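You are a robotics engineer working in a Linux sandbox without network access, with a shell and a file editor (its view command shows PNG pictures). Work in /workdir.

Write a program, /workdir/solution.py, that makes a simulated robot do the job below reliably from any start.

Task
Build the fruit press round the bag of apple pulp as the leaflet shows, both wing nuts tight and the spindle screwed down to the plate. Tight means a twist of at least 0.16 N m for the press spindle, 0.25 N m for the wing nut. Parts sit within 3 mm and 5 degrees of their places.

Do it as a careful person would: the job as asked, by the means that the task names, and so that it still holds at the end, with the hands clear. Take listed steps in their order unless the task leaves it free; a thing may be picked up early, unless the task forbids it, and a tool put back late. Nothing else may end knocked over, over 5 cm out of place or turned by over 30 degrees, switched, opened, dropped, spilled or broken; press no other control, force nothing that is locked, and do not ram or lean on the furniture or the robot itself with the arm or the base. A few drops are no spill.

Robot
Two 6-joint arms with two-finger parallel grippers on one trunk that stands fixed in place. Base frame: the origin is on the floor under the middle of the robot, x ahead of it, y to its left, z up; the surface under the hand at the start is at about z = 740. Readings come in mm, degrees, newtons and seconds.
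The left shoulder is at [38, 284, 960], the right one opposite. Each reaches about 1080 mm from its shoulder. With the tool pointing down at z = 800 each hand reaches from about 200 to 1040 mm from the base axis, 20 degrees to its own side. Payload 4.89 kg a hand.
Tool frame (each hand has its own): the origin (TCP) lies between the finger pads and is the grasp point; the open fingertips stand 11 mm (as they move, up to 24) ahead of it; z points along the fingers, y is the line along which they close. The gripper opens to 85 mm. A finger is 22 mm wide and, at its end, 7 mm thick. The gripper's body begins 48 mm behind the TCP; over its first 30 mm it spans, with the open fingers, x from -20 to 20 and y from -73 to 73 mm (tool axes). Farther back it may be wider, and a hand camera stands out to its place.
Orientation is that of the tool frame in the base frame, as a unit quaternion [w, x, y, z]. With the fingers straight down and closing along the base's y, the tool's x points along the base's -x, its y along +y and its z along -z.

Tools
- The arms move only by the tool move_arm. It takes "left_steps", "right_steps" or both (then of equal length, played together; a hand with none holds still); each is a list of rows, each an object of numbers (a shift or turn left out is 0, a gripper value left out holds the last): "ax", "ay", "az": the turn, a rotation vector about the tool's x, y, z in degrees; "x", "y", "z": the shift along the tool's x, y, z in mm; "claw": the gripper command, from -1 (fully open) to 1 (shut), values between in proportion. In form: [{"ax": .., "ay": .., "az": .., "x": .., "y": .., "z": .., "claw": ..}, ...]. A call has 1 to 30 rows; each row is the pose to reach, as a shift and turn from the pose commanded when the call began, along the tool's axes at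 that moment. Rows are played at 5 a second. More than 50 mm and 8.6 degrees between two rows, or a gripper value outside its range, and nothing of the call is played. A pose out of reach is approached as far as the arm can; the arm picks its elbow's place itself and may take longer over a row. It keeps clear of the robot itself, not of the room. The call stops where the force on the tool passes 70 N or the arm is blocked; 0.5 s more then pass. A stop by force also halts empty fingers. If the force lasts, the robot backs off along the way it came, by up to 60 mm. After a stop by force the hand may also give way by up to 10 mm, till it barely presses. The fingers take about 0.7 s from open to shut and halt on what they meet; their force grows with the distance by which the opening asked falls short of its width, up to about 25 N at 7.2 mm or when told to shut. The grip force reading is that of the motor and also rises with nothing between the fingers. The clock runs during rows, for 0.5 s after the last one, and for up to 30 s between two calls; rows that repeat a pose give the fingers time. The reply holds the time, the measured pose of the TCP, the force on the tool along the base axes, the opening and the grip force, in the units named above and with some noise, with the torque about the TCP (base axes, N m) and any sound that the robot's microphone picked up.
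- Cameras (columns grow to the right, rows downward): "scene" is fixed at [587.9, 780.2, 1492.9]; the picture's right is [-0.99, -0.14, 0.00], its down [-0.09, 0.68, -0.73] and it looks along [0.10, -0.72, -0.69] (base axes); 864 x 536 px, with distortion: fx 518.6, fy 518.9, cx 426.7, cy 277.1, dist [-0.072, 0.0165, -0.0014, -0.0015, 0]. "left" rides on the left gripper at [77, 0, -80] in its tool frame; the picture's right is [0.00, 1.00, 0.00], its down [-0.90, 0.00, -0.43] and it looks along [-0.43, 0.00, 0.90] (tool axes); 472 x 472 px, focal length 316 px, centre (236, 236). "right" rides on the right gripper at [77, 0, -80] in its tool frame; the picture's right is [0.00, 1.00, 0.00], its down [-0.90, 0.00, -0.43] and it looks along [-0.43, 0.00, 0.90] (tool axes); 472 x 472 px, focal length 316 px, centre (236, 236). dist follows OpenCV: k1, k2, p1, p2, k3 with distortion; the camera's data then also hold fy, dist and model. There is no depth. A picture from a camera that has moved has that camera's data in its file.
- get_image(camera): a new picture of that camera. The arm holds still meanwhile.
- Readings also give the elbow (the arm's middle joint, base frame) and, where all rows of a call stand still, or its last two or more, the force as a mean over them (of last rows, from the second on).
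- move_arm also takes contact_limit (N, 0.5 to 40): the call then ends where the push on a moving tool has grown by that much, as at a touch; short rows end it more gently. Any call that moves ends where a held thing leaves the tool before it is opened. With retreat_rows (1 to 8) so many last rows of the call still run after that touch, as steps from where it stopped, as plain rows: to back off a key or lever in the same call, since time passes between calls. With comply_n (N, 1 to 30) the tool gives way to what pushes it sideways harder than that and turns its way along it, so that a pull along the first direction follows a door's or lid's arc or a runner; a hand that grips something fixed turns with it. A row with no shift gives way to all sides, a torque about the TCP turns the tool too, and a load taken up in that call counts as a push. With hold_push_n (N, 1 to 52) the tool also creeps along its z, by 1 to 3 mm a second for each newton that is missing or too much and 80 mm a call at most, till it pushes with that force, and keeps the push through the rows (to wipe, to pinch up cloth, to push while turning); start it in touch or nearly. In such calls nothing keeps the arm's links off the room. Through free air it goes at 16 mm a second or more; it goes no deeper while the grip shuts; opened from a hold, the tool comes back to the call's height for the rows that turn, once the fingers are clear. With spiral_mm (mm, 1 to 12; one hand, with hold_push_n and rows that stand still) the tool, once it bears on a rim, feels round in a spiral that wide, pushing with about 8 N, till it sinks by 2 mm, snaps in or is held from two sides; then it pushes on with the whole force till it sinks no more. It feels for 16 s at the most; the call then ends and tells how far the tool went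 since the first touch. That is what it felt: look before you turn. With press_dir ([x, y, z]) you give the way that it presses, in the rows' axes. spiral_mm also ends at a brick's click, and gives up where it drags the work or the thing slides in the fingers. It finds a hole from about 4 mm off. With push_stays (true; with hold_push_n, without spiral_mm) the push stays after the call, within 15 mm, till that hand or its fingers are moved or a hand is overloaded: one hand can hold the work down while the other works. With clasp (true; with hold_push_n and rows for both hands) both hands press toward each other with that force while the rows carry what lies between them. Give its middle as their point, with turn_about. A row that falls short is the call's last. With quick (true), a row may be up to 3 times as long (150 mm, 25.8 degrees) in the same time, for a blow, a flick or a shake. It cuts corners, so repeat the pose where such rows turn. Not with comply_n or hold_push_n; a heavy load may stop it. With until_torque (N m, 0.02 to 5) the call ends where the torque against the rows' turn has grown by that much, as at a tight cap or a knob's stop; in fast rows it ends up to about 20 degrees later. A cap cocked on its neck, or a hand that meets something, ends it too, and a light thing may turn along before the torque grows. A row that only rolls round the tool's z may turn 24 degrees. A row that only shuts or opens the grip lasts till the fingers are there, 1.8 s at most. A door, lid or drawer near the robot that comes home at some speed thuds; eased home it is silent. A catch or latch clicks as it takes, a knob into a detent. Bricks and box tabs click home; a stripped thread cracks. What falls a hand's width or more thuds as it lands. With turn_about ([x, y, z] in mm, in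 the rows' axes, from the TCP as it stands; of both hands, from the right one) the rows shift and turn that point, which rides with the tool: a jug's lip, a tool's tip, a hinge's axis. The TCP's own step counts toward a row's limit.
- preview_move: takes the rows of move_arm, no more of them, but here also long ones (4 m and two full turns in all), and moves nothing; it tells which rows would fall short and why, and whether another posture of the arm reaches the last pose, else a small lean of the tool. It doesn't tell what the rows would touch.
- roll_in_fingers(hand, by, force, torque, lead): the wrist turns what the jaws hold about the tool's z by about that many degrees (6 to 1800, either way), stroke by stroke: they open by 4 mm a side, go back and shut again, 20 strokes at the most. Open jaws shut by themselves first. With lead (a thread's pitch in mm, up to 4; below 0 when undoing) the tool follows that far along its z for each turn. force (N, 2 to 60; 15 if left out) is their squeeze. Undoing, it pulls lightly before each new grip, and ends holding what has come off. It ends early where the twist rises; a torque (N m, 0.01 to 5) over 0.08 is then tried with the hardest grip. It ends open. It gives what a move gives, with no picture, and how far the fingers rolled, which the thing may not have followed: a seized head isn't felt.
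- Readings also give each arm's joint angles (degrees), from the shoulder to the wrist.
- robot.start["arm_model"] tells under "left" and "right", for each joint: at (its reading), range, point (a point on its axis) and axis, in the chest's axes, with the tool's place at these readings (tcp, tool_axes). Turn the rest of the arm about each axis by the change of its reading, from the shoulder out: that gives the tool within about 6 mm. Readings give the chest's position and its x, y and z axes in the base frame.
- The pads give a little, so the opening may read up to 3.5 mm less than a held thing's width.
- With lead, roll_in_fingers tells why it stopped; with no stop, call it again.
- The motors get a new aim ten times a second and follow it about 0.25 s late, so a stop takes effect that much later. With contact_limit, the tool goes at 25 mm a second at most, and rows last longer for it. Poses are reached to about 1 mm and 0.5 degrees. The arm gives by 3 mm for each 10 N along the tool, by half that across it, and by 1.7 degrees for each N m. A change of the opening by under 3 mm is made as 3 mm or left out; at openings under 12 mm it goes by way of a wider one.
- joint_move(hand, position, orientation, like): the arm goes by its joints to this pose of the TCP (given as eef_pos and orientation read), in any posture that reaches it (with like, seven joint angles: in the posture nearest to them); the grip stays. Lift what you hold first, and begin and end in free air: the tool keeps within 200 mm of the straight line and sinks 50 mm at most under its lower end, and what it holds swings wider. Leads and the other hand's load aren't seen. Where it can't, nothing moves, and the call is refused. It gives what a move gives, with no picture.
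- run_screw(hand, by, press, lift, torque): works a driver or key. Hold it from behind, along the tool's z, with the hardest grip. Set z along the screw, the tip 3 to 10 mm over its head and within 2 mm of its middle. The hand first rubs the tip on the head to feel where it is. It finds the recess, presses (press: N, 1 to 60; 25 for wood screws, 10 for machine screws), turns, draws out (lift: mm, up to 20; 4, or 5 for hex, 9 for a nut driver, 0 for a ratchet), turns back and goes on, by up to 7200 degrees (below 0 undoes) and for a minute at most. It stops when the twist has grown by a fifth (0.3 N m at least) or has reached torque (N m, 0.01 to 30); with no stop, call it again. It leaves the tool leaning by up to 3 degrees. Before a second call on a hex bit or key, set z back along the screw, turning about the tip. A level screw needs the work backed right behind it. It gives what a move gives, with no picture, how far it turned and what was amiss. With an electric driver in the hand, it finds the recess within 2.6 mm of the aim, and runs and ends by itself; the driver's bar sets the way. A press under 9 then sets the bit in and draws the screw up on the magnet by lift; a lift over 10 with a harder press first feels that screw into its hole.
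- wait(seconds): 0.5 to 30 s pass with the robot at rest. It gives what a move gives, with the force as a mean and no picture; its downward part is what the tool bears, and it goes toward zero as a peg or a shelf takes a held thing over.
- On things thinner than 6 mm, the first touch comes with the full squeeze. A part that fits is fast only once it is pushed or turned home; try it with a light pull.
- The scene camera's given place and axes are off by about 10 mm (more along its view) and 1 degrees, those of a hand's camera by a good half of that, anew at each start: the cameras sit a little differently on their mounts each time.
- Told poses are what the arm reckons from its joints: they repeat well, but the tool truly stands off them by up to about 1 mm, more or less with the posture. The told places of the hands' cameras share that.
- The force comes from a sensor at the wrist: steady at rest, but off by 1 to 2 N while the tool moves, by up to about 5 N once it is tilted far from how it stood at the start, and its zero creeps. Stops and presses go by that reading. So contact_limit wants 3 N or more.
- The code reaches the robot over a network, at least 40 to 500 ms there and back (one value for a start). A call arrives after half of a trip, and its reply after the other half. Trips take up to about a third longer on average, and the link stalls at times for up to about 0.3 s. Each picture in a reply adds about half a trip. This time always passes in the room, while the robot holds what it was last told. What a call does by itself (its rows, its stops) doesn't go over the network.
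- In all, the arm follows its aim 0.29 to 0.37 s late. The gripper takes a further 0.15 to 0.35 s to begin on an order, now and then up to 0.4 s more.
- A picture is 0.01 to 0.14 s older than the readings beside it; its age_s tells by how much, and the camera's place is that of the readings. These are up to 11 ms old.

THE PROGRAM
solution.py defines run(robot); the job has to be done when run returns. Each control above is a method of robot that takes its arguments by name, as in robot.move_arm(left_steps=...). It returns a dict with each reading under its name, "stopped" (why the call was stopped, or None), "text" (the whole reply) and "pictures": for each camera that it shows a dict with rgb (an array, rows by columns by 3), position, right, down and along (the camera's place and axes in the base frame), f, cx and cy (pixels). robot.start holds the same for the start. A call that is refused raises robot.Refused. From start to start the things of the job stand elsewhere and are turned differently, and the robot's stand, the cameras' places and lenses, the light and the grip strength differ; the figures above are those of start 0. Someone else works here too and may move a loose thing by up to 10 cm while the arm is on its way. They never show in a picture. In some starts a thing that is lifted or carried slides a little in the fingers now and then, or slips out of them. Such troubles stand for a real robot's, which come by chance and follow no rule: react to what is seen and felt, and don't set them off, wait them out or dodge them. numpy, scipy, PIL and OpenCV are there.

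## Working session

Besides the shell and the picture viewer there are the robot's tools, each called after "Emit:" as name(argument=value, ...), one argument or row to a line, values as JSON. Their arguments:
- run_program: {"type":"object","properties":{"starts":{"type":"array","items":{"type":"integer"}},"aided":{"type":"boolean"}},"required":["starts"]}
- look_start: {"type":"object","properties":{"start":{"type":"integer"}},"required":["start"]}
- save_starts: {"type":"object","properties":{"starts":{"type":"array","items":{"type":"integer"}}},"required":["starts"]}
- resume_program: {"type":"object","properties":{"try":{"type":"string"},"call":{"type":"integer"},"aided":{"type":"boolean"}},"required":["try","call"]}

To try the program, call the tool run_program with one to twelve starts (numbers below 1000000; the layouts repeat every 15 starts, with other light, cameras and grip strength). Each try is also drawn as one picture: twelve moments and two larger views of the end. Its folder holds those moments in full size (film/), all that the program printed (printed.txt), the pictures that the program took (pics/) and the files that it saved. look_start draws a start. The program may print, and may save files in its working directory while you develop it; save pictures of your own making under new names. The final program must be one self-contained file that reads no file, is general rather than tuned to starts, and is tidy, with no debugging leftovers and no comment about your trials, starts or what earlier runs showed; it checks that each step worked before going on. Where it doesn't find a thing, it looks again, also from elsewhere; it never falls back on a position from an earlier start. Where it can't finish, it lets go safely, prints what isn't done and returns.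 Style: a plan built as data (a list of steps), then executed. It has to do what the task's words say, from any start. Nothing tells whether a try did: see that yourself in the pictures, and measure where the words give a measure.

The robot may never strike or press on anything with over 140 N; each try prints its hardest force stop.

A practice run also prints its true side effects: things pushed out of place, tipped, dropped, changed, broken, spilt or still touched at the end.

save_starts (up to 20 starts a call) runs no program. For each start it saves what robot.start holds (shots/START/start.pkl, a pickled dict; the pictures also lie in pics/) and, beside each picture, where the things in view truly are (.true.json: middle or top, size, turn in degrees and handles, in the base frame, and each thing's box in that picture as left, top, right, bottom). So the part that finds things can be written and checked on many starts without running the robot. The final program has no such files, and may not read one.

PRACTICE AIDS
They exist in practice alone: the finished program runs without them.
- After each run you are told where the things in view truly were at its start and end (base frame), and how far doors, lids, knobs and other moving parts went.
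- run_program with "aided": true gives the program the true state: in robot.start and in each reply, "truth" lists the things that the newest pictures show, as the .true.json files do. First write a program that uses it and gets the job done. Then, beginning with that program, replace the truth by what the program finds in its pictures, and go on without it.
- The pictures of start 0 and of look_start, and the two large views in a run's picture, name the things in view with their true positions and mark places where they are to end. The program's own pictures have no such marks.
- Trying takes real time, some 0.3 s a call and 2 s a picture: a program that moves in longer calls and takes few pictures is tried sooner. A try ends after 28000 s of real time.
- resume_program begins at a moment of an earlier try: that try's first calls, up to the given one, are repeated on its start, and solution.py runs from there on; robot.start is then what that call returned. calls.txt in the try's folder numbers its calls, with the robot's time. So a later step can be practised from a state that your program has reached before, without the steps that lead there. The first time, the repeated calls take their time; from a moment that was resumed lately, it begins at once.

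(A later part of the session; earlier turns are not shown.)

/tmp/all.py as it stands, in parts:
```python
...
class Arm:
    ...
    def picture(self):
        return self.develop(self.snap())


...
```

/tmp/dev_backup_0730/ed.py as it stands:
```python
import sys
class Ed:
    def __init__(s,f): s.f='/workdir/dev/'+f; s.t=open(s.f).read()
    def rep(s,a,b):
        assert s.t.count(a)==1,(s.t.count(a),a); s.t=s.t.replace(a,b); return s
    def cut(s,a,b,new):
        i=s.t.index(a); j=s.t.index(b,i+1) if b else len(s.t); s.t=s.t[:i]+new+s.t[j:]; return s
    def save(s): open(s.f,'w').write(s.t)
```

```bash
cd /workdir/dev; cat p2_edges.py
```

```text
# ---------------------------------------------------------------- pictures and edge fitting

CAMERA_MOUNT = shift(77, 0, -80) @ turn(-Y * 25.5) @ turn(Z * 90)


def sample(image, uv):
    """Bilinear values of an image at pixel positions (the first pixel's middle is 0.5, 0.5)."""
    uv = np.clip(np.nan_to_num(np.asarray(uv, np.float32)), -50, 4000) - 0.5
    flat = uv.reshape(-1, 2)
    rows = -(-len(flat) // 512)
    grid = np.zeros((max(rows, 1) * 512, 2), np.float32)
    grid[:len(flat)] = flat
    values = cv2.remap(image, grid.reshape(-1, 512, 2), None, cv2.INTER_LINEAR, borderMode=cv2.BORDER_REPLICATE)
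    return values.reshape(-1, *image.shape[2:])[:len(flat)].reshape(uv.shape[:-1] + image.shape[2:])


class Picture:
    """One hand camera picture with the camera's pose."""

    def __init__(self, rgb, pose, focal, centre, tint=None):
        self.rgb = np.asarray(rgb, np.float32)
        self.grey = self.rgb.mean(2)
        self.pose, self.focal, self.centre, self.tint = pose, focal, np.asarray(centre, float), tint
        self.clear = np.ones(self.grey.shape, np.float32)

    @property
    def eye(self):
        return self.pose[:3, 3]

    def project(self, points):
        local = (np.asarray(points, float) - self.eye) @ self.pose[:3, :3]
        return self.centre + self.focal * local[..., :2] / np.maximum(local[..., 2:], 1e-3)

    def rays(self, uv):
        flat = (np.asarray(uv, float) - self.centre) / self.focal
        return unit(np.concatenate([flat, np.ones_like(flat[..., :1])], -1) @ self.pose[:3, :3].T)

    def shows(self, uv):
        """Which pixel positions lie in the picture and off the gripper."""
        inside = ((uv > 3) & (uv < np.array(self.grey.shape[::-1]) - 3)).all(-1)
        return inside & (sample(self.clear, uv) > 0.5)


ANY, BRIGHT, DARK, WARM, RIDGE = range(5)


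class Edges:
    """Sample points on a model's edges: place, direction, the way out, and what the inner side looks like."""

    def __init__(self):
        self.points, self.along, self.out = np.zeros((3, 0, 3))
        self.kind = np.zeros(0, int)

    def add(self, points, along, out, kind, keep=True):
        points = np.atleast_2d(points)
        keep = np.broadcast_to(keep, len(points))
        self.points = np.vstack([self.points, points[keep]])
        self.along = np.vstack([self.along, np.broadcast_to(along, points.shape)[keep]])
        self.out = np.vstack([self.out, np.broadcast_to(out, points.shape)[keep]])
        self.kind = np.r_[self.kind, np.broadcast_to(kind, len(points))[keep]]

    def line(self, a, b, count, out, kind):
        self.add(np.linspace(a, b, count), unit(np.subtract(b, a, dtype=float)), out, kind)

    def ring(self, centre, radius, count, kind, keep=None):
        """A level circle; `keep` picks points from their places and outward directions."""
        out = heading(np.arange(count) * 360.0 / count)
        points = np.asarray(centre, float) + radius * out
        self.add(points, np.cross(Z, out), out, kind, True if keep is None else keep(points, out))


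def match_edges(picture, edges, pose, reach):
    """For each model point the nearest fitting picture edge: its pixel, the normal, and whether one was found."""
    points = carry(pose, edges.points)
    uv = picture.project(points)
    along = unit(picture.project(points + 0.1 * edges.along @ pose[:3, :3].T) - uv)
    normal = np.stack([-along[:, 1], along[:, 0]], 1)
    outward = ((picture.project(points + 0.1 * edges.out @ pose[:3, :3].T) - uv) * normal).sum(1)
    normal *= np.where(outward < 0, -1, 1)[:, None]
    steps = np.arange(-reach - 3.5, reach + 3.51, 0.25)
    across = uv[:, None] + normal[:, None] * steps[:, None]
    profile = np.mean([sample(picture.rgb, across + along[:, None] * k) for k in (-1, 0, 1)], 0)
    slope = ndimage.gaussian_filter1d(profile, 3, axis=1, order=1) * 4
    crest = ndimage.gaussian_filter1d(profile[..., :2].mean(2), 4, axis=1, order=2) * -16
    answers = [norm(slope) / np.sqrt(3), -slope.mean(2), slope.mean(2), slope[..., 1] - slope[..., 0], crest]
    answer = np.choose(edges.kind[:, None], answers)
    peak = np.zeros(answer.shape, bool)
    peak[:, 1:-1] = (answer[:, 1:-1] >= answer[:, :-2]) & (answer[:, 1:-1] > answer[:, 2:]) & (answer[:, 1:-1] > 2.5)
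    merit = np.where(peak & (abs(steps) <= reach), np.sqrt(abs(answer)) * np.exp(-0.5 * (steps / reach) ** 2), 0)
    best, row = np.clip(merit.argmax(1), 1, len(steps) - 2), np.arange(len(uv))
    before, at, after = answer[row, best - 1], answer[row, best], answer[row, best + 1]
    offset = steps[best] + 0.25 * np.clip(0.5 * (before - after) / np.minimum(before - 2 * at + after, -1e-6), -1, 1)
    shown = picture.shows(uv) & picture.shows(uv + 2 * normal) & picture.shows(uv - 2 * normal)
    return uv + normal * offset[:, None], normal, shown & (merit.max(1) > 0), shown


LEVEL = (5.0, 5.0, 0.0, 0.0, 0.0, 10.0)
LEVEL_ROUND = (5.0, 5.0, 0.0, 0.0, 0.0, 0.0)


def nudge(pose, change):
    return pose @ shift(*change[:3]) @ turn(change[3:])


def fit_edges(pictures, model, pose, freedom=LEVEL, reaches=(4, 3, 2, 1.5)):
    """Move a model till its edges lie on the pictures' edges.

    `model` gives the edges for an eye in the model's frame; `freedom` is how far each of the six
    coordinates may be expected to be off. Returns the pose and the share of the edges that was found.
    """
    freedom = np.array(freedom, float)
    free = np.flatnonzero(freedom)
    change = np.zeros(6)
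    share = 0.0
    for reach in reaches:
        here = nudge(pose, change)
        found, shown = [], 0
        for picture in pictures:
            edges = model(carry(inverse(here), picture.eye))
            if len(edges.points):
                uv, normal, hit, seen = match_edges(picture, edges, here, reach)
                found.append((picture, edges.points[hit], uv[hit], normal[hit]))
                shown += seen.sum()
        if sum(len(entry[1]) for entry in found) < 8:
            return here, 0.0

        def misses(values):
            moved = nudge(pose, values)
            return np.concatenate([((p.project(carry(moved, points)) - uv) * normal).sum(1) for p, points, uv, normal in found])

        for _ in range(4):
            miss = misses(change)
            slopes = np.stack([(misses(change + 0.01 * np.eye(6)[k]) - miss) / 0.01 for k in free], 1)
            weight = 1 / (1 + (miss / (0.25 * reach)) ** 2)
            stiffness = slopes.T @ (slopes * weight[:, None]) + np.diag(1 / freedom[free] ** 2)
            change[free] -= np.linalg.solve(stiffness, slopes.T @ (miss * weight) + change[free] / freedom[free] ** 2)
        share = float((abs(misses(change)) < 0.8).sum() / max(shown, 1))
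    return nudge(pose, change), share


def fits_better(picture, edges, pose, rival):
    """By how much a pose fits a picture better than its rival, judged by those edges alone that tell the two apart."""
    shares = []
    for one, other in ((pose, rival), (rival, pose)):
        uv, normal, hit, shown = match_edges(picture, edges, one, 1.5)
        here, there = picture.project(carry(one, edges.points)), picture.project(carry(other, edges.points))
        telling = shown & (abs(((there - here) * normal).sum(1)) > 2.5)
        shares.append((telling & hit & (abs(((uv - here) * normal).sum(1)) < 1)).sum() / (telling.sum() + 4))
    return shares[0] - shares[1]


def pad_edges(_eye):
    """The edges of the two open finger pads in the tool frame."""
    edges = Edges()
    for side in (-1, 1):
        face = side * 42.6
        edges.line([-11, face, -24.2], [-11, face, 4], 24, -side * Y, DARK)
        edges.line([-5, face, 11], [7, face, 11], 8, Z, DARK)
        edges.line([11, face + side * 1.37, -24.2], [11, face + side * 1.37, 6], 20, side * Y, DARK)
        edges.line([11, face + side * 6.52, -24.2], [11, face + side * 6.52, -8], 12, -side * Y, DARK)
        edges.line([-11, face + side * 0.4, -26.24], [-11, face + side * 1.2, -26.24], 2, -Z, DARK)
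    return edges


def find_mount(shots):
    """The camera's true pose on the tool, from where the open pads stand in its pictures."""
    picture = Picture(np.median([shot["rgb"] for shot in shots], 0), CAMERA_MOUNT, shots[0]["f"], (shots[0]["cx"], shots[0]["cy"]))
    span = 36
    grey = np.pad(cv2.GaussianBlur(np.minimum(picture.grey, 110), (0, 0), 1.2), 2 * span, mode="edge")
    edges = pad_edges(None)
    guesses = []
    for depth, roll in itertools.product(range(-28, 29, 2), (-1.2, 0, 1.2)):
        picture.pose = nudge(CAMERA_MOUNT, [0, 0, depth, 0, 0, roll])
        uv = picture.project(edges.points)
        out = unit(picture.project(edges.points + 0.1 * edges.out) - uv)
        score = 0
        for sign in (1, -1):
            for u, v in np.round(uv + 2.5 * sign * out + span).astype(int):
                score = score + sign * grey[v:v + 2 * span + 1, u:u + 2 * span + 1]
        down, right = np.array(np.unravel_index(score.argmax(), score.shape)) - span
        guesses.append((score.max(), [-0.32 * right, -0.32 * down, depth, 0, 0, roll]))
    mounts = []
    for _, guess in sorted(guesses, reverse=True)[:24]:
        picture.pose = nudge(CAMERA_MOUNT, guess)
        tool, share = fit_edges([picture], pad_edges, np.eye(4), (8, 8, 8, 3, 3, 3), (5, 4, 3, 2, 1.5, 1.2))
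        mounts.append((inverse(tool) @ picture.pose, share))
        if share > 0.96:
            break
    return max(mounts, key=lambda mount: mount[1])


SOCKET_RADIUS, SOCKET_TOP, PAN_FLOOR, PAN_RADIUS = 53.0, 65.1, 50.0, 85.3


def socket_pose(pan, number):
    """Where a stave's foot stands in this socket: x along its width, y across it."""
    return pan @ turn(Z * (22.5 + 45 * number)) @ shift(SOCKET_RADIUS, 0, PAN_FLOOR) @ turn(Z * 90)


def pan_edges(eye):
    edges = Edges()
    for number in range(8):
        mouth = socket_pose(np.eye(4), number) @ shift(z=SOCKET_TOP - PAN_FLOOR)
        for side in (-1, 1):
            edges.line(*carry(mouth, [[-12.5, side * 6.5, 0], [12.5, side * 6.5, 0]]), 6, mouth[:3, 1], RIDGE)
            edges.line(*carry(mouth, [[side * 16.6, -2.3, 0], [side * 16.6, 2.3, 0]]), 2, mouth[:3, 0], RIDGE)
    edges.ring([0, 0, 61.5], PAN_RADIUS, 72, WARM,
               lambda points, out: (((points - eye) * out).sum(1) > 0) & (abs(out[:, 1]) > 0.24) & (out[:, 1] > -0.97))
    return edges
```

```bash
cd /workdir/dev
python - <<'E'
from ed import Ed
Ed('p2_edges.py').rep('''np.minimum(picture.grey, 110), (0, 0), 1.2), 2 * span, mode="edge")''','''np.minimum(picture.grey, 110), (0, 0), 1.2), 3 * span, mode="edge")''').rep('''np.round(uv + 2.5 * sign * out + span).astype(int)''','''np.round(np.clip(uv + 2.5 * sign * out + 2 * span, 0, len(grey) - 2 * span - 1)).astype(int)''').save()
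E
cat /tmp/k14.py; cat /tmp/k3.py; OMP_NUM_THREADS=1 python /tmp/k14.py
```

```text
import sys; sys.path.insert(0,'/workdir/dev')
from lib import *
for f in sorted(glob.glob('/workdir/dev/first/*.pkl')):
    out,T=pickle.load(open(f,'rb')); row=os.path.basename(f); new=[]
    for m,S0 in out:
        S=[dict(x,rgb=cv2.imdecode(np.frombuffer(x['rgb'],np.uint8),1)[...,::-1]) for x in S0]; t=time.time(); m2,sh=find_mount(S); e=inverse(CAMERA_MOUNT)@m2
        row+=f'  {e[:3,3].round(1)} {rotvec(e).round(1)} {sh:.2f} d{gap(m,m2)[0]:.1f} {time.time()-t:.1f}s'; new.append((m2,S0))
    print(row); pickle.dump((new,T),open(f,'wb'))
import sys; sys.path.insert(0,'/workdir/dev')
from lib import *
import resource
for s in map(int,sys.argv[1:]):
    P,T=first_survey(s); tp=[t for t in T if t.kind=='pan'][0]
    S=Survey(P,np.zeros(CELLS,np.float32)); G=S.guesses(LOOKS[0],5); t=time.time()
    R=[]
    for spin in range(0,360,15):
        f=G[0][1]@turn(Z*spin); p=S.fitted(Part('pan',f),f,LEVEL,[]); R.append((round(p.trust,2),round(wrap(yaw_of(p.pose)-yaw_of(tp.pose)))))
    R.sort(reverse=True)
    print(s,[(round(float(g[0]),2),round(norm((g[1]-tp.pose)[:2,3])),round(wrap(yaw_of(g[1])-yaw_of(tp.pose)))) for g in G[:3]],[(float(a),b) for a,b in R[:5]],f'{time.time()-t:.0f}s',resource.getrusage(0).ru_maxrss//1000,'MB',flush=True)
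100.pkl  [ 2.  -5.5 17.7] [-0.1  0.   0.1] 1.00 d9.0 0.7s  [-5.   2.5 -5.8] [-0.1 -0.   0.5] 1.00 d0.0 0.4s
101.pkl  [-4.7  1.  -6.2] [-0.5  0.6 -0. ] 1.00 d0.0 0.4s  [-1.8  3.3 -1.6] [ 0.   0.  -0.1] 1.00 d0.0 0.4s
102.pkl  [2.7 7.  9.1] [-0.2  0.6  0.6] 1.00 d0.0 0.7s  [ 2.   6.1 10.8] [ 0.1 -0.4 -0.2] 1.00 d0.0 0.4s
104.pkl  [-3.8 -0.6 10.2] [-0.6  0.2  0.6] 1.00 d0.0 0.4s  [-5.8 -4.6 -1.1] [ 0.1 -0.1  0.2] 1.00 d0.0 0.4s
105.pkl  [ 2.   0.3 -1.9] [ 0.2 -0.1 -0. ] 1.00 d0.0 0.4s  [-0.8 -0.9  4.5] [ 0.6 -0.1  0.2] 1.00 d0.0 0.4s
107.pkl  [ 4.  -0.9 -5.4] [-0.2 -0.5  0.1] 1.00 d0.0 0.5s  [-3.  -7.3 -0.8] [0.4 0.6 0.4] 1.00 d0.0 0.4s
108.pkl  [-1.1  0.5 -5.7] [-0.4 -0.5 -0.1] 1.00 d0.0 0.4s  [-1.1 -4.1  5.3] [-0.1  0.1 -0. ] 1.00 d0.0 0.4s
110.pkl  [ 0.3  7.1 -3.2] [ 0.6 -0.1  0. ] 1.00 d0.0 0.5s  [-3.4 -2.  -3.2] [-0.9 -0.6  0.1] 1.00 d0.0 0.4s
114.pkl  [ 1.9 -6.6  8.6] [ 0.2  0.2 -0.5] 1.00 d0.0 0.4s  [ 6.  -1.8 -1.9] [ 0.2 -0.3  0.3] 1.00 d0.0 0.4s
40.pkl  [ 1.8 -0.4 -6.1] [-0.8  0.3  0.3] 1.00 d0.0 0.4s  [1.2 2.5 2.4] [-0.  -0.2 -0.5] 1.00 d0.0 0.3s
41.pkl  [ 7.7  3.5 -7.3] [-0.2 -0.1 -0.3] 0.99 d0.0 0.4s  [ 1.1 -1.1 -2.9] [0.3 0.2 0.3] 1.00 d0.0 0.4s
42.pkl  [ 0.7  1.2 -8.8] [-0.1  0.3  0. ] 1.00 d0.0 0.4s  [-3.4  4.1  4.4] [-0.1  0.1 -0.4] 1.00 d0.0 0.5s
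43.pkl  [ 7.  -4.2  1. ] [-0.2  0.2  0.3] 1.00 d0.0 0.3s  [ -2.4   5.6 -13.7] [-0.3 -0.3  0.5] 1.00 d0.0 0.4s
44.pkl  [-1.9  5.2  5.8] [-0.4  0.5  0.2] 1.00 d0.0 0.4s  [-0.8 -2.5  4.1] [ 0.3 -0.3  0.1] 1.00 d0.0 0.4s
45.pkl  [-3.1 -0.3 12.6] [0.1 0.  0.1] 1.00 d0.0 0.5s  [  5.1   2.2 -10.9] [ 0.  -0.5  0.1] 1.00 d0.0 0.4s
46.pkl  [ 0.5 -3.5 13.3] [-0.1 -0.2 -0.4] 1.00 d0.0 0.4s  [ 0.1 -1.1  4.1] [-0.9 -0.  -0.2] 1.00 d0.0 0.4s
47.pkl  [-1.   1.2  3.5] [ 0.3 -0.2 -0.5] 1.00 d0.0 0.4s  [5.8 4.8 2. ] [ 0.1 -0.1 -0.3] 1.00 d0.0 0.4s
48.pkl  [-1.5 -3.  -0.9] [-0.3 -0.2 -0.4] 1.00 d0.0 0.4s  [-1.2 -0.4  7.7] [ 0.2 -0.4  0.8] 1.00 d0.0 0.4s
49.pkl  [-3.3  2.5  1.9] [-0.6  0.2  0.2] 1.00 d0.0 0.4s  [-6.5 -2.   0. ] [0.6 0.  0.3] 1.00 d0.0 0.4s
50.pkl  [  1.9   2.8 -11.1] [ 0.  -0.4 -0.3] 1.00 d0.0 0.4s  [-0.3 -5.8  0.2] [ 0.4 -0.1 -0.4] 1.00 d0.0 0.4s
51.pkl  [ 3.5 -1.1 -7.2] [-0.6  0.5 -0.3] 1.00 d0.0 0.5s  [2.7 2.3 3.8] [0.1 0.6 0.2] 1.00 d0.0 0.5s
```

```bash
cd /workdir/dev; cat p3_parts.py p4_see.py
```

```text
# ---------------------------------------------------------------- shapes of the parts

class Solid:
    """A convex body given by its corners, with an optional bore along the z axis."""

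    def __init__(self, corners, bore=0.0, step=3.0, least=1):
        self.corners, self.bore = np.asarray(corners, float), bore
        hull = ConvexHull(self.corners)
        self.planes = np.unique(hull.equations.round(5), axis=0)
        self.triangles = self.corners[hull.simplices]
        points, along, faces = [], [], []
        for face, (triangle, neighbours) in enumerate(zip(hull.simplices, hull.neighbors)):
            for k, other in enumerate(neighbours):
                a, b = self.corners[np.delete(triangle, k)]
                if other > face and hull.equations[face, :3] @ hull.equations[other, :3] < 0.9999:
                    count = max(least, round(norm(b - a) / step))
                    points += [a + (b - a) * (i + 0.5) / count for i in range(count)]
                    along += [unit(b - a)] * count
                    faces += [hull.equations[[face, other], :3]] * count
        self.points, self.along, self.faces = np.array(points), np.array(along), np.array(faces)

    def outline(self, eye, edges):
        """Add the rim of the body and its sharp edges as seen from the eye."""
        facing = (self.faces * (eye - self.points)[:, None]).sum(2) > 0
        sharp = self.faces.prod(1).sum(1) < 0.5
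        edges.add(self.points, self.along, self.faces.sum(1), ANY, (facing.sum(1) == 1) | (facing.all(1) & sharp))
        if self.bore:
            edges.ring([0, 0, self.corners[:, 2].max()], self.bore, int(8 + self.bore), ANY)

    def hides(self, eye, points, slack=0.4):
        """Which of the points lie in or behind the body."""
        start = points @ self.planes[:, :3].T + self.planes[:, 3] + slack
        rate = (eye - points) @ self.planes[:, :3].T
        crossing = -start / np.where(abs(rate) < 1e-9, 1e-9, rate)
        enter, leave = np.where(rate < 0, crossing, 0).max(1).clip(0), np.where(rate >= 0, crossing, 1).min(1).clip(None, 1)
        hidden = enter < leave
        if self.bore:
            radii = [norm((points + (eye - points) * part[:, None])[:, :2]) for part in (enter, leave)]
            hidden &= np.maximum(*radii) > self.bore + slack
        return hidden

    def holds(self, points, slack=0.0):
        inside = (points @ self.planes[:, :3].T + self.planes[:, 3]).max(-1) <= slack
        return inside & (norm(points[..., :2]) >= self.bore - slack)

    def skin(self, step):
        """Points all over the surface, about a step apart."""
        points = []
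        for a, b, c in self.triangles:
            count = int(max(norm(b - a), norm(c - a), norm(c - b)) / step * 1.5) + 1
            i, j = np.triu_indices(count + 1)
            points.append(a + np.outer(i, b - a) / count + np.outer(j - i, c - a) / count)
        points = np.vstack(points)
        points = points[norm(points[:, :2]) >= self.bore]
        return points[np.unique(np.round(points / step * 1.4), axis=0, return_index=True)[1]]


def box(xs, ys, zs):
    return Solid(list(itertools.product(xs, ys, zs)), least=7)


def lathe(profile, pose=np.eye(4), oval=1.0, bore=0.0):
    """A body of revolution from (radius, height) pairs."""
    sides = 48 if profile[0][0] > 12 else 24
    rings = [heading(np.arange(sides) * 360 / sides) * [radius, radius * oval, 0] + height * Z for radius, height in profile]
    return Solid(carry(pose, np.vstack(rings)), bore)


def wing(side):
    return Solid([(side * x, y, z) for x, z in ((7, 2), (10.8, 5), (18.5, 12.2), (19.2, 16), (18.5, 20), (16, 19.7), (7, 11.5)) for y in (-1.9, 1.9)], step=2)


POST, STUD_TOP, BAG_CORD = 100.5, 189.0, 44.0
SHAPES = {
    "pan": [lathe([(PAN_RADIUS - 4, 44), (PAN_RADIUS, 61.5)], bore=PAN_RADIUS - 4), lathe([(PAN_RADIUS - 4, 44), (PAN_RADIUS - 4, PAN_FLOOR)]),
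            box((-114, -82), (-13, 13), (40, 50)), box((82, 114), (-13, 13), (40, 50)), box((-12, 12), (-106, -80), (44, 58))]
    + [lathe([(7, 50), (7, 165)], shift(side * POST)) for side in (-1, 1)]
    + [lathe([(4, 165), (4, STUD_TOP)], shift(side * POST)) for side in (-1, 1)],
    "bag": [lathe([(27.5, 0), (34.5, 6.3), (37, 17.5), (37, 49), (35, 58.5), (25, 66)], oval=0.77)],
    "stave": [box((-14.7, 14.7), (-4.85, 4.85), (0.3, 91.7))],
    "hoop": [lathe([(64.5, 0), (61.5, 16)], bore=45.5)],
    "plate": [lathe([(41, 0), (41, 13)]), lathe([(15, 13), (15, 41.5), (13.5, 43)])],
    "beam": [box((-115, 115), (-12, 12), (0, 15)), lathe([(18, 0), (18, 22)], bore=6.25)],
    "nut": [lathe([(8.8, 0), (7.65, 11.8)], bore=4.1), wing(-1), wing(1)],
    "spindle": [lathe([(5.7, 0), (5.7, 36)]), lathe([(5.7, 36), (5.7, 78.5)]), lathe([(9.9, 78.5), (9.9, 95.3), (8, 97.5)]),
                lathe([(3.9, -43.7), (5.6, -43), (6.3, -41.3), (6.3, 41.3), (5.6, 43), (3.9, 43.7)], shift(z=88) @ turn(Y * 90))],
}


def finger_tip(opening):
    """How far the fingertips stand ahead of the TCP."""
    return float(np.interp(opening, [0, 30, 60, 85], [24, 23.6, 18.8, 11]))


@functools.lru_cache(maxsize=None)
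def finger_solids(opening):
    tip, face = finger_tip(opening), opening / 2
    solids = []
    for side in (-1, 1):
        layers = [[(8, face, face + 7, tip), (11, face, face + 10, tip - 5), (11, face, face + 14, tip - 12), (11, face, face + 16, tip - 38)],
                  [(14, face + 6, face + 22, tip - 37), (20, face + 3, face + 33, tip - 46), (20, 8, 56 + 0.22 * opening, -58), (20, 8, 56 + 0.22 * opening, -90)]]
        for layer in layers:
            solids.append(Solid([(sign * x, side * y, z) for x, *ys, z in layer for y in ys for sign in (-1, 1)], step=99))
    return solids


HAND_SOLIDS = [box((-20, 20), (-40, 40), (-100, -48)), lathe([(42, -230), (42, -88)]),
               box((68, 102), (-17, 17), (-117, -79)), box((30, 90), (-12, 12), (-135, -100)), box((-55, -30), (-20, 20), (-119, -82))]


# ---------------------------------------------------------------- finding the parts

@dataclass(eq=False)
class Part:
    kind: str
    pose: np.ndarray
    trust: float = 1.0      # the share of its edges that were found there, or 1 if it is known to be there


def marks_of(kind, eye):
    """The edges of a part that a camera at the eye can expect to see, in the part's frame."""
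    edges = pan_edges(eye) if kind == "pan" else Edges()
    for solid in SHAPES[kind][{"pan": 5, "spindle": 2}.get(kind, 0):]:
        solid.outline(eye, edges)
    if kind == "spindle":
        edges.ring([0, 0, 97.5], 8, 24, ANY)
        edges.ring([0, 0, 95.3], 9.9, 24, ANY)
        for side in unit(np.cross(Z, eye)) * [[-1], [1]]:
            edges.line(5.7 * side + 40 * Z, 5.7 * side + 76 * Z, 6, side, ANY)
    if kind == "beam":
        for side in (-1, 1):
            edges.ring([side * POST, 0, 15], 4.75, 10, ANY)
    if kind == "bag":
        round_about, oval = heading(np.arange(0, 360, 8)), np.array([37.3, 28.8, 1])
        cord = round_about * oval + BAG_CORD * Z
        facing = (unit(round_about / oval) * unit(eye - cord)).sum(1) > 0.35
        for side in (-Z, Z):
            edges.add(cord + 0.8 * side, unit(np.cross(Z, round_about) * oval), side, WARM, facing)
    return edges


def model_of(group, others=(), frame=None):
    """The edges of parts that move as one, less those that they or the others hide.

    They are given in `frame`, or else in the frame of the first part.
    """
    frame = group[0].pose if frame is None else frame
    near = [other for other in others if other not in group and norm(other.pose[:3, 3] - frame[:3, 3]) < 260]
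    places = {part: inverse(frame) @ part.pose for part in [*group, *near]}

    def model(eye):
        edges = Edges()
        for part in group:
            place = places[part]
            marks = marks_of(part.kind, carry(inverse(place), eye))
            shown = np.arange(len(marks.points))
            for other, other_place in places.items():
                slack = -0.5 if other not in group else 1.5 if other.kind == "pan" else 0.4
                points, lens = carry(inverse(other_place) @ place, marks.points), carry(inverse(other_place), eye)
                for solid in SHAPES[other.kind]:
                    shown = shown[~solid.hides(lens, points[shown], slack)]
            edges.add(carry(place, marks.points[shown]), marks.along[shown] @ place[:3, :3].T, marks.out[shown] @ place[:3, :3].T, marks.kind[shown])
        return edges
    return model


def mask_gripper(picture, mount, opening):
    """Mark the pixels that the fingers cover."""
    onboard = Picture(picture.rgb, mount, picture.focal, picture.centre)
    for solid in finger_solids(round(opening)):
        cv2.fillConvexPoly(picture.clear, cv2.convexHull(onboard.project(solid.corners).clip(-3000, 3000).astype(np.int32)), 0)
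    picture.clear[-32:] = 0


def table_tint(pictures):
    """The table's red and blue against its green in one camera, as logarithms."""
    pixels = np.log(np.vstack([picture.rgb[:300:4, ::4].reshape(-1, 3) for picture in pictures]) + 4)
    tints = pixels[:, [0, 2]] - pixels[:, 1:2]
    return np.median(tints[(tints < -0.08).all(1)], 0)


def colour_maps(picture):
    """For each colour, where the picture shows it."""
    smooth = cv2.GaussianBlur(picture.rgb, (0, 0), 0.6)
    pixels, glare = np.log(smooth + 4), smooth[..., :2].min(2) > 246
    red, blue = np.moveaxis(pixels[..., [0, 2]] - pixels[..., 1:2] - picture.tint, 2, 0)
    green = (red < 0.12) & (abs(blue) < 0.12) & ~glare
    light = pixels.mean(2) - np.median(pixels[..., 1][green] if green.sum() > 500 else pixels[..., 1])
    speck = abs(smooth - cv2.medianBlur(np.uint8(smooth), 25)).max(2) > 22
    return {"green": green, "not green": ~green, "speck": cv2.morphologyEx(np.uint8(speck), cv2.MORPH_CLOSE, disc(2)) > 0,
            "white": np.where(glare, blue > 0.11, (red > 0.1) & (red < 0.34) & (blue > 0.08) & (light > -0.25)),
            "wood": np.where(glare, blue < 0.11, (red > 0.15) & (red < 0.56) & (blue < 0.07) & (blue > -0.4) & (light > -0.6) & ((blue < -0.1) | (light > -0.3))),
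            "orange": (red > 0.6) | ((red > 0.45) & (blue > -0.06) & (light > -0.3)),
            "brown": (red > 0.28) & (red < 0.65) & (blue > -0.1) & (light < -0.3)}


CELL, CORNER, CELLS = 1.5, np.array([540.0, -750.0]), (440, 1120)


def lying(height, middle, tilt=90.0, roll=0.0):
    """The pose of a part on its side: the point of its axis at `middle` lies this high over the origin."""
    return shift(z=height) @ turn(X * tilt) @ turn(Z * roll) @ shift(z=-middle)


@dataclass
class Look:
    """How a kind of part may lie, and the colours of level cuts through it there."""
    kind: str
    rest: np.ndarray
    period: float
    cuts: tuple
    freedom: tuple = LEVEL
    spins: tuple = (0,)     # turns that the cuts do not tell apart
    stand: list = None      # the shape of what it stands on, if the cuts go through that


LOOKS = [Look("pan", np.eye(4), 360, ((48, "orange"),)),
         Look("hoop", np.eye(4), 0, ((15.5, "white"),), LEVEL_ROUND),
         Look("plate", np.eye(4), 0, ((12.5, "wood"), (42.5, "white")), LEVEL_ROUND),
         Look("bag", shift(z=3), 180, ((60, "wood"),), (5, 5, 3, 0, 0, 10)),
         Look("bag", shift(z=3), 0, ((17, "not green"),), (5, 5, 3, 0, 0, 20), range(0, 180, 30), [lathe([(61, 0), (61, 18)])]),
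         Look("beam", np.eye(4), 180, ((14.5, "orange"),)),
         Look("spindle", shift(z=6), 180, ((94, "brown"), (102.5, "white"))),
         Look("stave", np.eye(4), 180, ((91.5, "wood"), (75, "wood"), (2, "wood")), (5, 5, 5, 0, 0, 10)),
         Look("stave", shift(z=8), 180, ((99.5, "wood"), (85, "wood"), (30, "wood")), (5, 5, 5, 0, 0, 10)),
         Look("nut", np.eye(4), 180, ((11.5, "white"), (19.5, "white"))),
         Look("stave", lying(5, 46), 180, ((9.5, "wood"),), (5, 5, 5, 5, 20, 10)),
         Look("stave", lying(15, 46, roll=90), 180, ((29, "wood"), (15, "wood")), (5, 5, 3, 2, 0, 10)),
         Look("nut", lying(7.5, 10, 98), 360, ((7.5, "speck"),), (5, 5, 1, 2, 10, 20)),
         Look("spindle", lying(8, 48.5, 87), 360, ((9, "not green"),), (5, 5, 2, 1, 3, 10)),
         Look("bag", lying(28.5, 33), 180, ((40, "wood"),), (5, 5, 1, 1, 1, 20), (0, 90, 180, 270))]
SEATED_HOOP = Look("hoop", shift(z=129), 0, ((144.5, "white"),))
COUNTS = {"stave": 8, "nut": 2}
SURE = 0.75
ANYHOW = (5, 5, 5, 10, 10, 10)
COLOURS = {"pan": {"orange"}, "beam": {"orange"}, "hoop": {"white"}, "nut": {"white"}, "bag": {"wood"}, "stave": {"wood"},
           "plate": {"wood", "white"}, "spindle": {"brown", "white"}}


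class Survey:
    """What a set of pictures from above says about level cuts through the work table."""

    def __init__(self, pictures, fixtures, lost=None):
        self.pictures, self.fixtures, self.lost = pictures, fixtures, lost
        self.colours = [colour_maps(picture) for picture in pictures]
        pixels = np.stack(np.meshgrid(*[np.arange(n) + 0.5 for n in pictures[0].grey.shape[::-1]]), -1)
        self.weights = [np.float32(np.clip((-picture.rays(pixels)[..., 2] - 0.55) / 0.25, 0, 1) * picture.clear) for picture in pictures]
        self.green = self.cut(0, "green")
        _, labels, stats, _ = cv2.connectedComponentsWithStats(cv2.erode(np.uint8(self.green > 0.6), np.ones((3, 3))))
        self.table = np.zeros(CELLS, np.uint8)
        cv2.fillConvexPoly(self.table, cv2.convexHull(cv2.findNonZero(np.uint8(labels == 1 + stats[1:, 4].argmax()))), 1)
        self.open = self.table * (cv2.dilate(fixtures, disc(20)) < 45)

    def cut(self, height, colour):
        """For each cell at this height over the table, the share of the pictures that show the colour there."""
        total = np.zeros((*CELLS, 2), np.float32)
        for picture, colours, weight in zip(self.pictures, self.colours, self.weights):
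            frame = np.stack([Y * CELL, X * CELL, np.r_[CORNER, TABLE + height] - picture.eye], 1)
            lens = np.array([[picture.focal, 0, picture.centre[0] - 0.5], [0, picture.focal, picture.centre[1] - 0.5], Z])
            total += cv2.warpPerspective(np.dstack([colours[colour] * weight, weight]), lens @ picture.pose[:3, :3].T @ frame,
                                         CELLS[::-1], flags=cv2.INTER_LINEAR | cv2.WARP_INVERSE_MAP)
        return total[..., 0] / np.maximum(total[..., 1], 0.6)

    def guesses(self, look, count, any_colour=False):
        """Frames on the table at which the cuts agree best with the look, each with its score."""
        solids = look.stand or SHAPES[look.kind]
        radius = max(norm(carry(look.rest, solid.corners)[:, :2]).max() for solid in solids)
        span = np.arange(-int(radius / CELL) - 7, int(radius / CELL) + 8) * CELL
        best, best_yaw = np.zeros((2, *CELLS), np.float32)
        stencils = []
        for height, colour in look.cuts:
            cells = carry(inverse(look.rest), np.stack(np.meshgrid(span, span, [height], indexing="ij"), -1)[:, :, 0])
            inside = np.float32(np.any([solid.holds(cells, 0.3) for solid in solids], 0))
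            around = cv2.dilate(inside, disc(5)) - cv2.dilate(inside, disc(1))
            stencils.append((self.cut(height, "not green" if any_colour else colour), inside / inside.sum() - around / around.sum()))
        for yaw in np.arange(0, look.period or 1, min(15, 260 / radius)):
            spin = cv2.getRotationMatrix2D((len(span) // 2,) * 2, yaw, 1)
            score = np.mean([cv2.filter2D(cut, -1, cv2.warpAffine(stencil, spin, stencil.shape)) for cut, stencil in stencils], 0)
            best_yaw[score > best] = yaw
            best = np.maximum(best, score)
        best *= self.open
        rows, columns = np.nonzero((best == cv2.dilate(best, disc(6))) & (best > 0.15))
        peaks = sorted(zip(best[rows, columns], rows, columns), reverse=True)[:count]
        return [(score, stand(*(CORNER + CELL * np.array([i, j])), TABLE, best_yaw[i, j])) for score, i, j in peaks]

    def views_of(self, pose, count=6):
        """The pictures that show a place from nearest."""
        place = pose[:3, 3]
        showing = [picture for picture in self.pictures if picture.shows(picture.project(place))]
        return sorted(showing, key=lambda picture: norm(picture.eye - place))[:count]

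    def fitted(self, part, frame, freedom, known):
        """The part as moved onto its edges in the pictures."""
        views, part = self.views_of(frame), Part(part.kind, part.pose)
        for reaches in ((6, 4, 3), (3, 2, 1.5)):
            pose, part.trust = fit_edges(views, model_of([part], known, frame), frame, freedom, reaches)
            part.pose, frame = pose @ inverse(frame) @ part.pose, pose
        return part

    def find(self, kind, count, known, any_colour=False):
        """Up to `count` parts of this kind that lie in one of the usual ways and are not among the known ones."""
        found = []
        for look in (look for look in LOOKS if look.kind == kind and (any_colour or not look.stand)):
            for (score, frame), spin in itertools.product(self.guesses(look, 2 * COUNTS.get(kind, 1) + 3 + 5 * any_colour, any_colour), look.spins):
                part = Part(kind, frame @ turn(Z * spin) @ look.rest)
                if score > 0.2 and not any(overlap(part, other) > 0.5 or other.kind == "pan" and rises_through(part, other) for other in known):
                    part = self.fitted(part, frame, look.freedom, known)
                    if part.trust > 0.4 and score * part.trust > 0.16:
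                        found.append((part.trust + 0.5 * score, part))
        return best_apart(found, count, known)

    def remoteness(self, kind, places):
        """The doubt that falls on places for a part because they are far from where it was lost."""
        if self.lost is None or self.lost.kind != kind:
            return 0.0
        return np.maximum(norm(places[..., :2] - self.lost.pose[:2, 3]) - 130, 0) / 1200

    def find_anyhow(self, kind, count, found, known):
        """The parts found, with those that are doubtful or missing sought in any colour, and then in any pose."""
        rivals = [(part.trust, part) for part in found]
        for any_pose in (False, True):
            sure = [part for part in found if part.trust > SURE]
            if len(sure) == count:
                break
            if any_pose:
                doubtful = [self.fitted(part, middle_of(part), ANYHOW, known + sure) for part in found if part not in sure]
                rivals += [(part.trust - 0.08, part) for part in doubtful if is_borne(part, known)] + self.search(kind, known + sure)
            else:
                rivals += [(part.trust - 0.03, part) for part in self.find(kind, count - len(sure), known + sure, True)]
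            scored = [(score - self.remoteness(kind, part.pose[:3, 3]) * (part.trust <= SURE), part) for score, part in rivals]
            found = best_apart([entry for entry in scored if entry[0] > 0.35], count, known)
        return found

    def find_press(self, press):
        """The pose of a partly built press: near where it was, or else where the hoop on it or the pan shows now."""
        before, model, options = press[0].pose, model_of(press), []
        yaw = yaw_of(before)

        def guesses():
            yield before
            if any(part.kind == "hoop" for part in press):
                for (_, guess), spin in itertools.product(self.guesses(SEATED_HOOP, 1), (0, 8, -8, 16, -16, 24, -24)):
                    yield stand(*guess[:3, 3], yaw + spin)
            for _, guess in self.guesses(LOOKS[0], 5):
                yield stand(*guess[:3, 3], yaw + wrap(yaw_of(guess) - yaw, 180))

        for guess in guesses():
            options.append(fit_edges(self.views_of(guess), model, guess, LEVEL, (8, 6, 4, 3, 2, 1.5)))
            if options[-1][1] > 0.45:
                break
        return max(options, key=lambda option: option[1])[0]

    def find_near(self, seat, known):
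        """A part that lies in this place, or a little over or beside it; or None."""
        views, best, best_share = self.views_of(seat.pose), None, 0.4
        model = model_of([seat], known)
        for offset in [(0, 0, z) for z in (0, 8, 16, 24)] + [(*heading(angle)[:2] * 7, z) for angle in range(0, 360, 60) for z in (0, 20)]:
            pose, share = fit_edges(views, model, seat.pose @ shift(*offset), (5, 5, 5, 4, 4, 8), (6, 4, 3, 2, 1.5))
            if share > best_share + 0.05:
                best, best_share = Part(seat.kind, pose, share), share
            if best_share > 0.7:
                break
        return best

    def mark_strays(self, kind, known):
        """Add the colour "stray": a colour of this kind where no known part accounts for it; where one may hide it, it counts in part."""
        for picture, colours in zip(self.pictures, self.colours):
            hidden, explained = silhouette(picture, known), silhouette(picture, [part for part in known if COLOURS[kind] & COLOURS[part.kind]])
            stray = np.any([colours[name] for name in COLOURS[kind]], 0) & ~explained
            if kind == "nut":
                stray = colours["speck"] & (stray | ~hidden)
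            colours["stray"] = np.float32(np.maximum(stray, 0.35 * (hidden & ~colours["green"])))

    def search(self, kind, known):
        """Scored poses in which a part may rest on the table, the known parts or the fixtures.

        Its shape is fitted into the stray colour first, and then to the edges; poses that are not level score less.
        """
        self.mark_strays(kind, known)
        low, fixtures = height_map(known), self.fixtures
        high = np.maximum(low, fixtures)
        ceiling, best, level = cv2.dilate(high, np.ones((41, 41))) + 30, *np.zeros((2, *CELLS), np.float32)
        for height in range(6, 210, 12):
            cut = cv2.GaussianBlur(self.cut(height, "stray"), (0, 0), 2) * ((low < height) & (height < ceiling)) - 0.2 * (fixtures > 0)
            level[cut > best + 0.02] = height
            best = np.maximum(best, cut)
        best = np.float32(best * cv2.erode(self.open, disc(3)) - self.remoteness(kind, CORNER + CELL * np.moveaxis(np.indices(CELLS), 0, 2)))
        found = []
        for _ in range(10):
            i, j = np.unravel_index(best.argmax(), CELLS)
            if best[i, j] < 0.3:
                break
            cv2.circle(best, (int(j), int(i)), 30, 0, -1)
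            seed = np.r_[CORNER + CELL * np.array([i, j]), TABLE + level[i, j]]
            anyhow = self.shape_at(kind, seed, low, high)
            level_poses = [self.shape_at(kind, seed, low, high, look.rest) for look in LOOKS if look.kind == kind and not look.stand]
            trials = [(pose, (5, 5, 5, 0, 0, 10), 0.03) for pose in level_poses]
            trials += [(pose, ANYHOW, 0.1) for pose in level_poses + [anyhow @ turn(Z * roll) for roll in (0, 30, -30, 90)]]
            for pose, freedom, doubt in trials:
                part = self.fitted(Part(kind, pose), middle_of(Part(kind, pose)), freedom, known)
                if part.trust > 0.55 and is_borne(part, known):
                    found.append((part.trust - doubt, part))
            if any(part.trust > SURE for _, part in found):
                break
        return found

    def shape_at(self, kind, seed, low, high, rest=None):
        """The pose near a point in which a part, borne at a height between two maps, is most covered by the stray colour.

        It is bred from random poses: from all, or from those that differ from `rest` by a level turn.
        """
        random, count, axes = np.random.default_rng(0), 2400 if rest is None else 480, np.ones(3) if rest is None else Z
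        middle = skin_of(kind, 4).mean(0)
        points = random.choice(skin_of(kind, 4), 90) - middle
        views = [(picture, cv2.GaussianBlur(self.colours[self.pictures.index(picture)]["stray"], (0, 0), 1.2)) for picture in self.views_of(shift(*seed))]
        turns = Rotation.random(count, random_state=0)
        if rest is not None:
            turns = Rotation.from_rotvec(np.outer(random.uniform(0, 2 * np.pi, count), Z)) * Rotation.from_matrix(rest[:3, :3])
        places = seed - turns.apply(0.8 * random.choice(points, count))
        for spread in np.geomspace(8, 0.7, 9):
            clouds = places[:, None] + points @ turns.as_matrix().transpose(0, 2, 1)
            rise = np.clip(0, *[(TABLE + heights[cells_of(clouds)] - clouds[..., 2]).max(1) + slack for heights, slack in ((low, -2), (high, 0))])
            scores = np.mean([sample(stray, picture.project(clouds + rise[:, None, None] * Z)).mean(1) for picture, stray in views], 0)
            parents = np.tile(np.argsort(-scores)[:count // 12], 12)
            jitter = random.normal(0, spread, (2, count, 3)) * (np.arange(count) >= count // 12)[:, None]
            places = (places + rise[:, None] * Z)[parents] + 0.6 * jitter[0]
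            turns = Rotation.from_rotvec(jitter[1] * axes / norm(points).max()) * turns[parents]
        return shift(*places[0]) @ turn(turns[0].as_rotvec(degrees=True)) @ shift(*-middle)

    def clutter(self, parts):
        """Heights over the table of what is neither bare table nor one of the parts: large things rise inward, a white one is a dish."""
        unknown = np.uint8(self.green < 0.15) & self.table
        for part in parts:
            if part.kind != "spindle" or lean_of(part.pose) > 20:
                unknown[cv2.dilate(np.uint8(height_map([part]) > 0), disc(8 if part.kind == "pan" else 3)) > 0] = 0
        unknown = np.uint8(ndimage.binary_fill_holes(cv2.morphologyEx(unknown, cv2.MORPH_OPEN, disc(3))))
        count, labels, stats, _ = cv2.connectedComponentsWithStats(unknown)
        white, heights = self.cut(15, "white"), np.zeros(CELLS, np.float32)
        for label in range(1, count):
            cells, area = np.uint8(labels == label), stats[label, 4] * CELL ** 2
            if area > 30000 or stats[label, 1] + stats[label, 3] > CELLS[0] - 10:
                profile = (0, 180), (25, 300)
            elif area < 14000 and white[cells > 0].mean() > 0.4:
                profile = (5, 24), (23, 5)
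                cv2.fillConvexPoly(cells, cv2.convexHull(cv2.findNonZero(cells)), 1)
            else:
                profile = (0,), (23 if area > 14000 else 41,)
            heights[cells > 0] = np.interp(cv2.distanceTransform(cells, cv2.DIST_L2, 3)[cells > 0] * CELL, *profile)
        return heights


def disc(radius):
    return cv2.getStructuringElement(cv2.MORPH_ELLIPSE, (2 * radius + 1,) * 2)


@functools.lru_cache(maxsize=None)
def skin_of(kind, step):
    return np.vstack([solid.skin(step) for solid in SHAPES[kind]])


def middle_of(part):
    """A level frame in the middle of a part."""
    return shift(*carry(part.pose, skin_of(part.kind, 5)).mean(0))


def silhouette(picture, parts):
    """The pixels that the parts cover."""
    covered = np.zeros(picture.grey.shape, np.uint8)
    for part in parts:
        uv = picture.project(carry(part.pose, skin_of(part.kind, 2))).astype(int)
        uv = uv[((uv >= 0) & (uv < covered.shape[::-1])).all(1)]
        covered[uv[:, 1], uv[:, 0]] = 1
    return cv2.dilate(covered, disc(3)) > 0


def overlap(part, other):
    """The share of a part's surface that lies inside another part."""
    if norm(part.pose[:3, 3] - other.pose[:3, 3]) > 250:
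        return 0.0
    points = carry(inverse(other.pose) @ part.pose, skin_of(part.kind, 6))
    return float(np.any([solid.holds(points, 1.0) for solid in SHAPES[other.kind]], 0).mean())


def best_apart(scored, count, known):
    """Up to `count` of the parts that score highest and take up neither each other's room nor that of the known ones."""
    parts = []
    for _, part in sorted(scored, key=lambda entry: -entry[0]):
        if len(parts) < count and not any(overlap(part, other) > 0.15 for other in parts + known):
            parts.append(part)
    return parts


def is_borne(part, known):
    """Whether a part is neither sunk into the table nor into another part."""
    return carry(part.pose, skin_of(part.kind, 5))[:, 2].min() > TABLE - 5 and not any(overlap(part, other) > 0.15 for other in known)


def rises_through(part, pan):
    """Whether a part on the table would reach up through the floor of the pan."""
    points = carry(inverse(pan.pose) @ part.pose, skin_of(part.kind, 6))
    return bool(((norm(points[:, :2]) < PAN_RADIUS - 15) & (points[:, 2] > PAN_FLOOR)).any())


def cells_of(points):
    """Row and column of the map cells under these points."""
    index = np.round((points[..., :2] - CORNER) / CELL).astype(int)
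    return index[..., 0].clip(0, CELLS[0] - 1), index[..., 1].clip(0, CELLS[1] - 1)


def height_map(parts):
    """The height of the parts over each cell of the table."""
    heights = np.zeros(CELLS, np.float32)
    for part in parts:
        points = carry(part.pose, skin_of(part.kind, 2))
        np.maximum.at(heights, cells_of(points), points[:, 2] - TABLE)
    return cv2.morphologyEx(heights, cv2.MORPH_CLOSE, np.ones((2, 2)))
```

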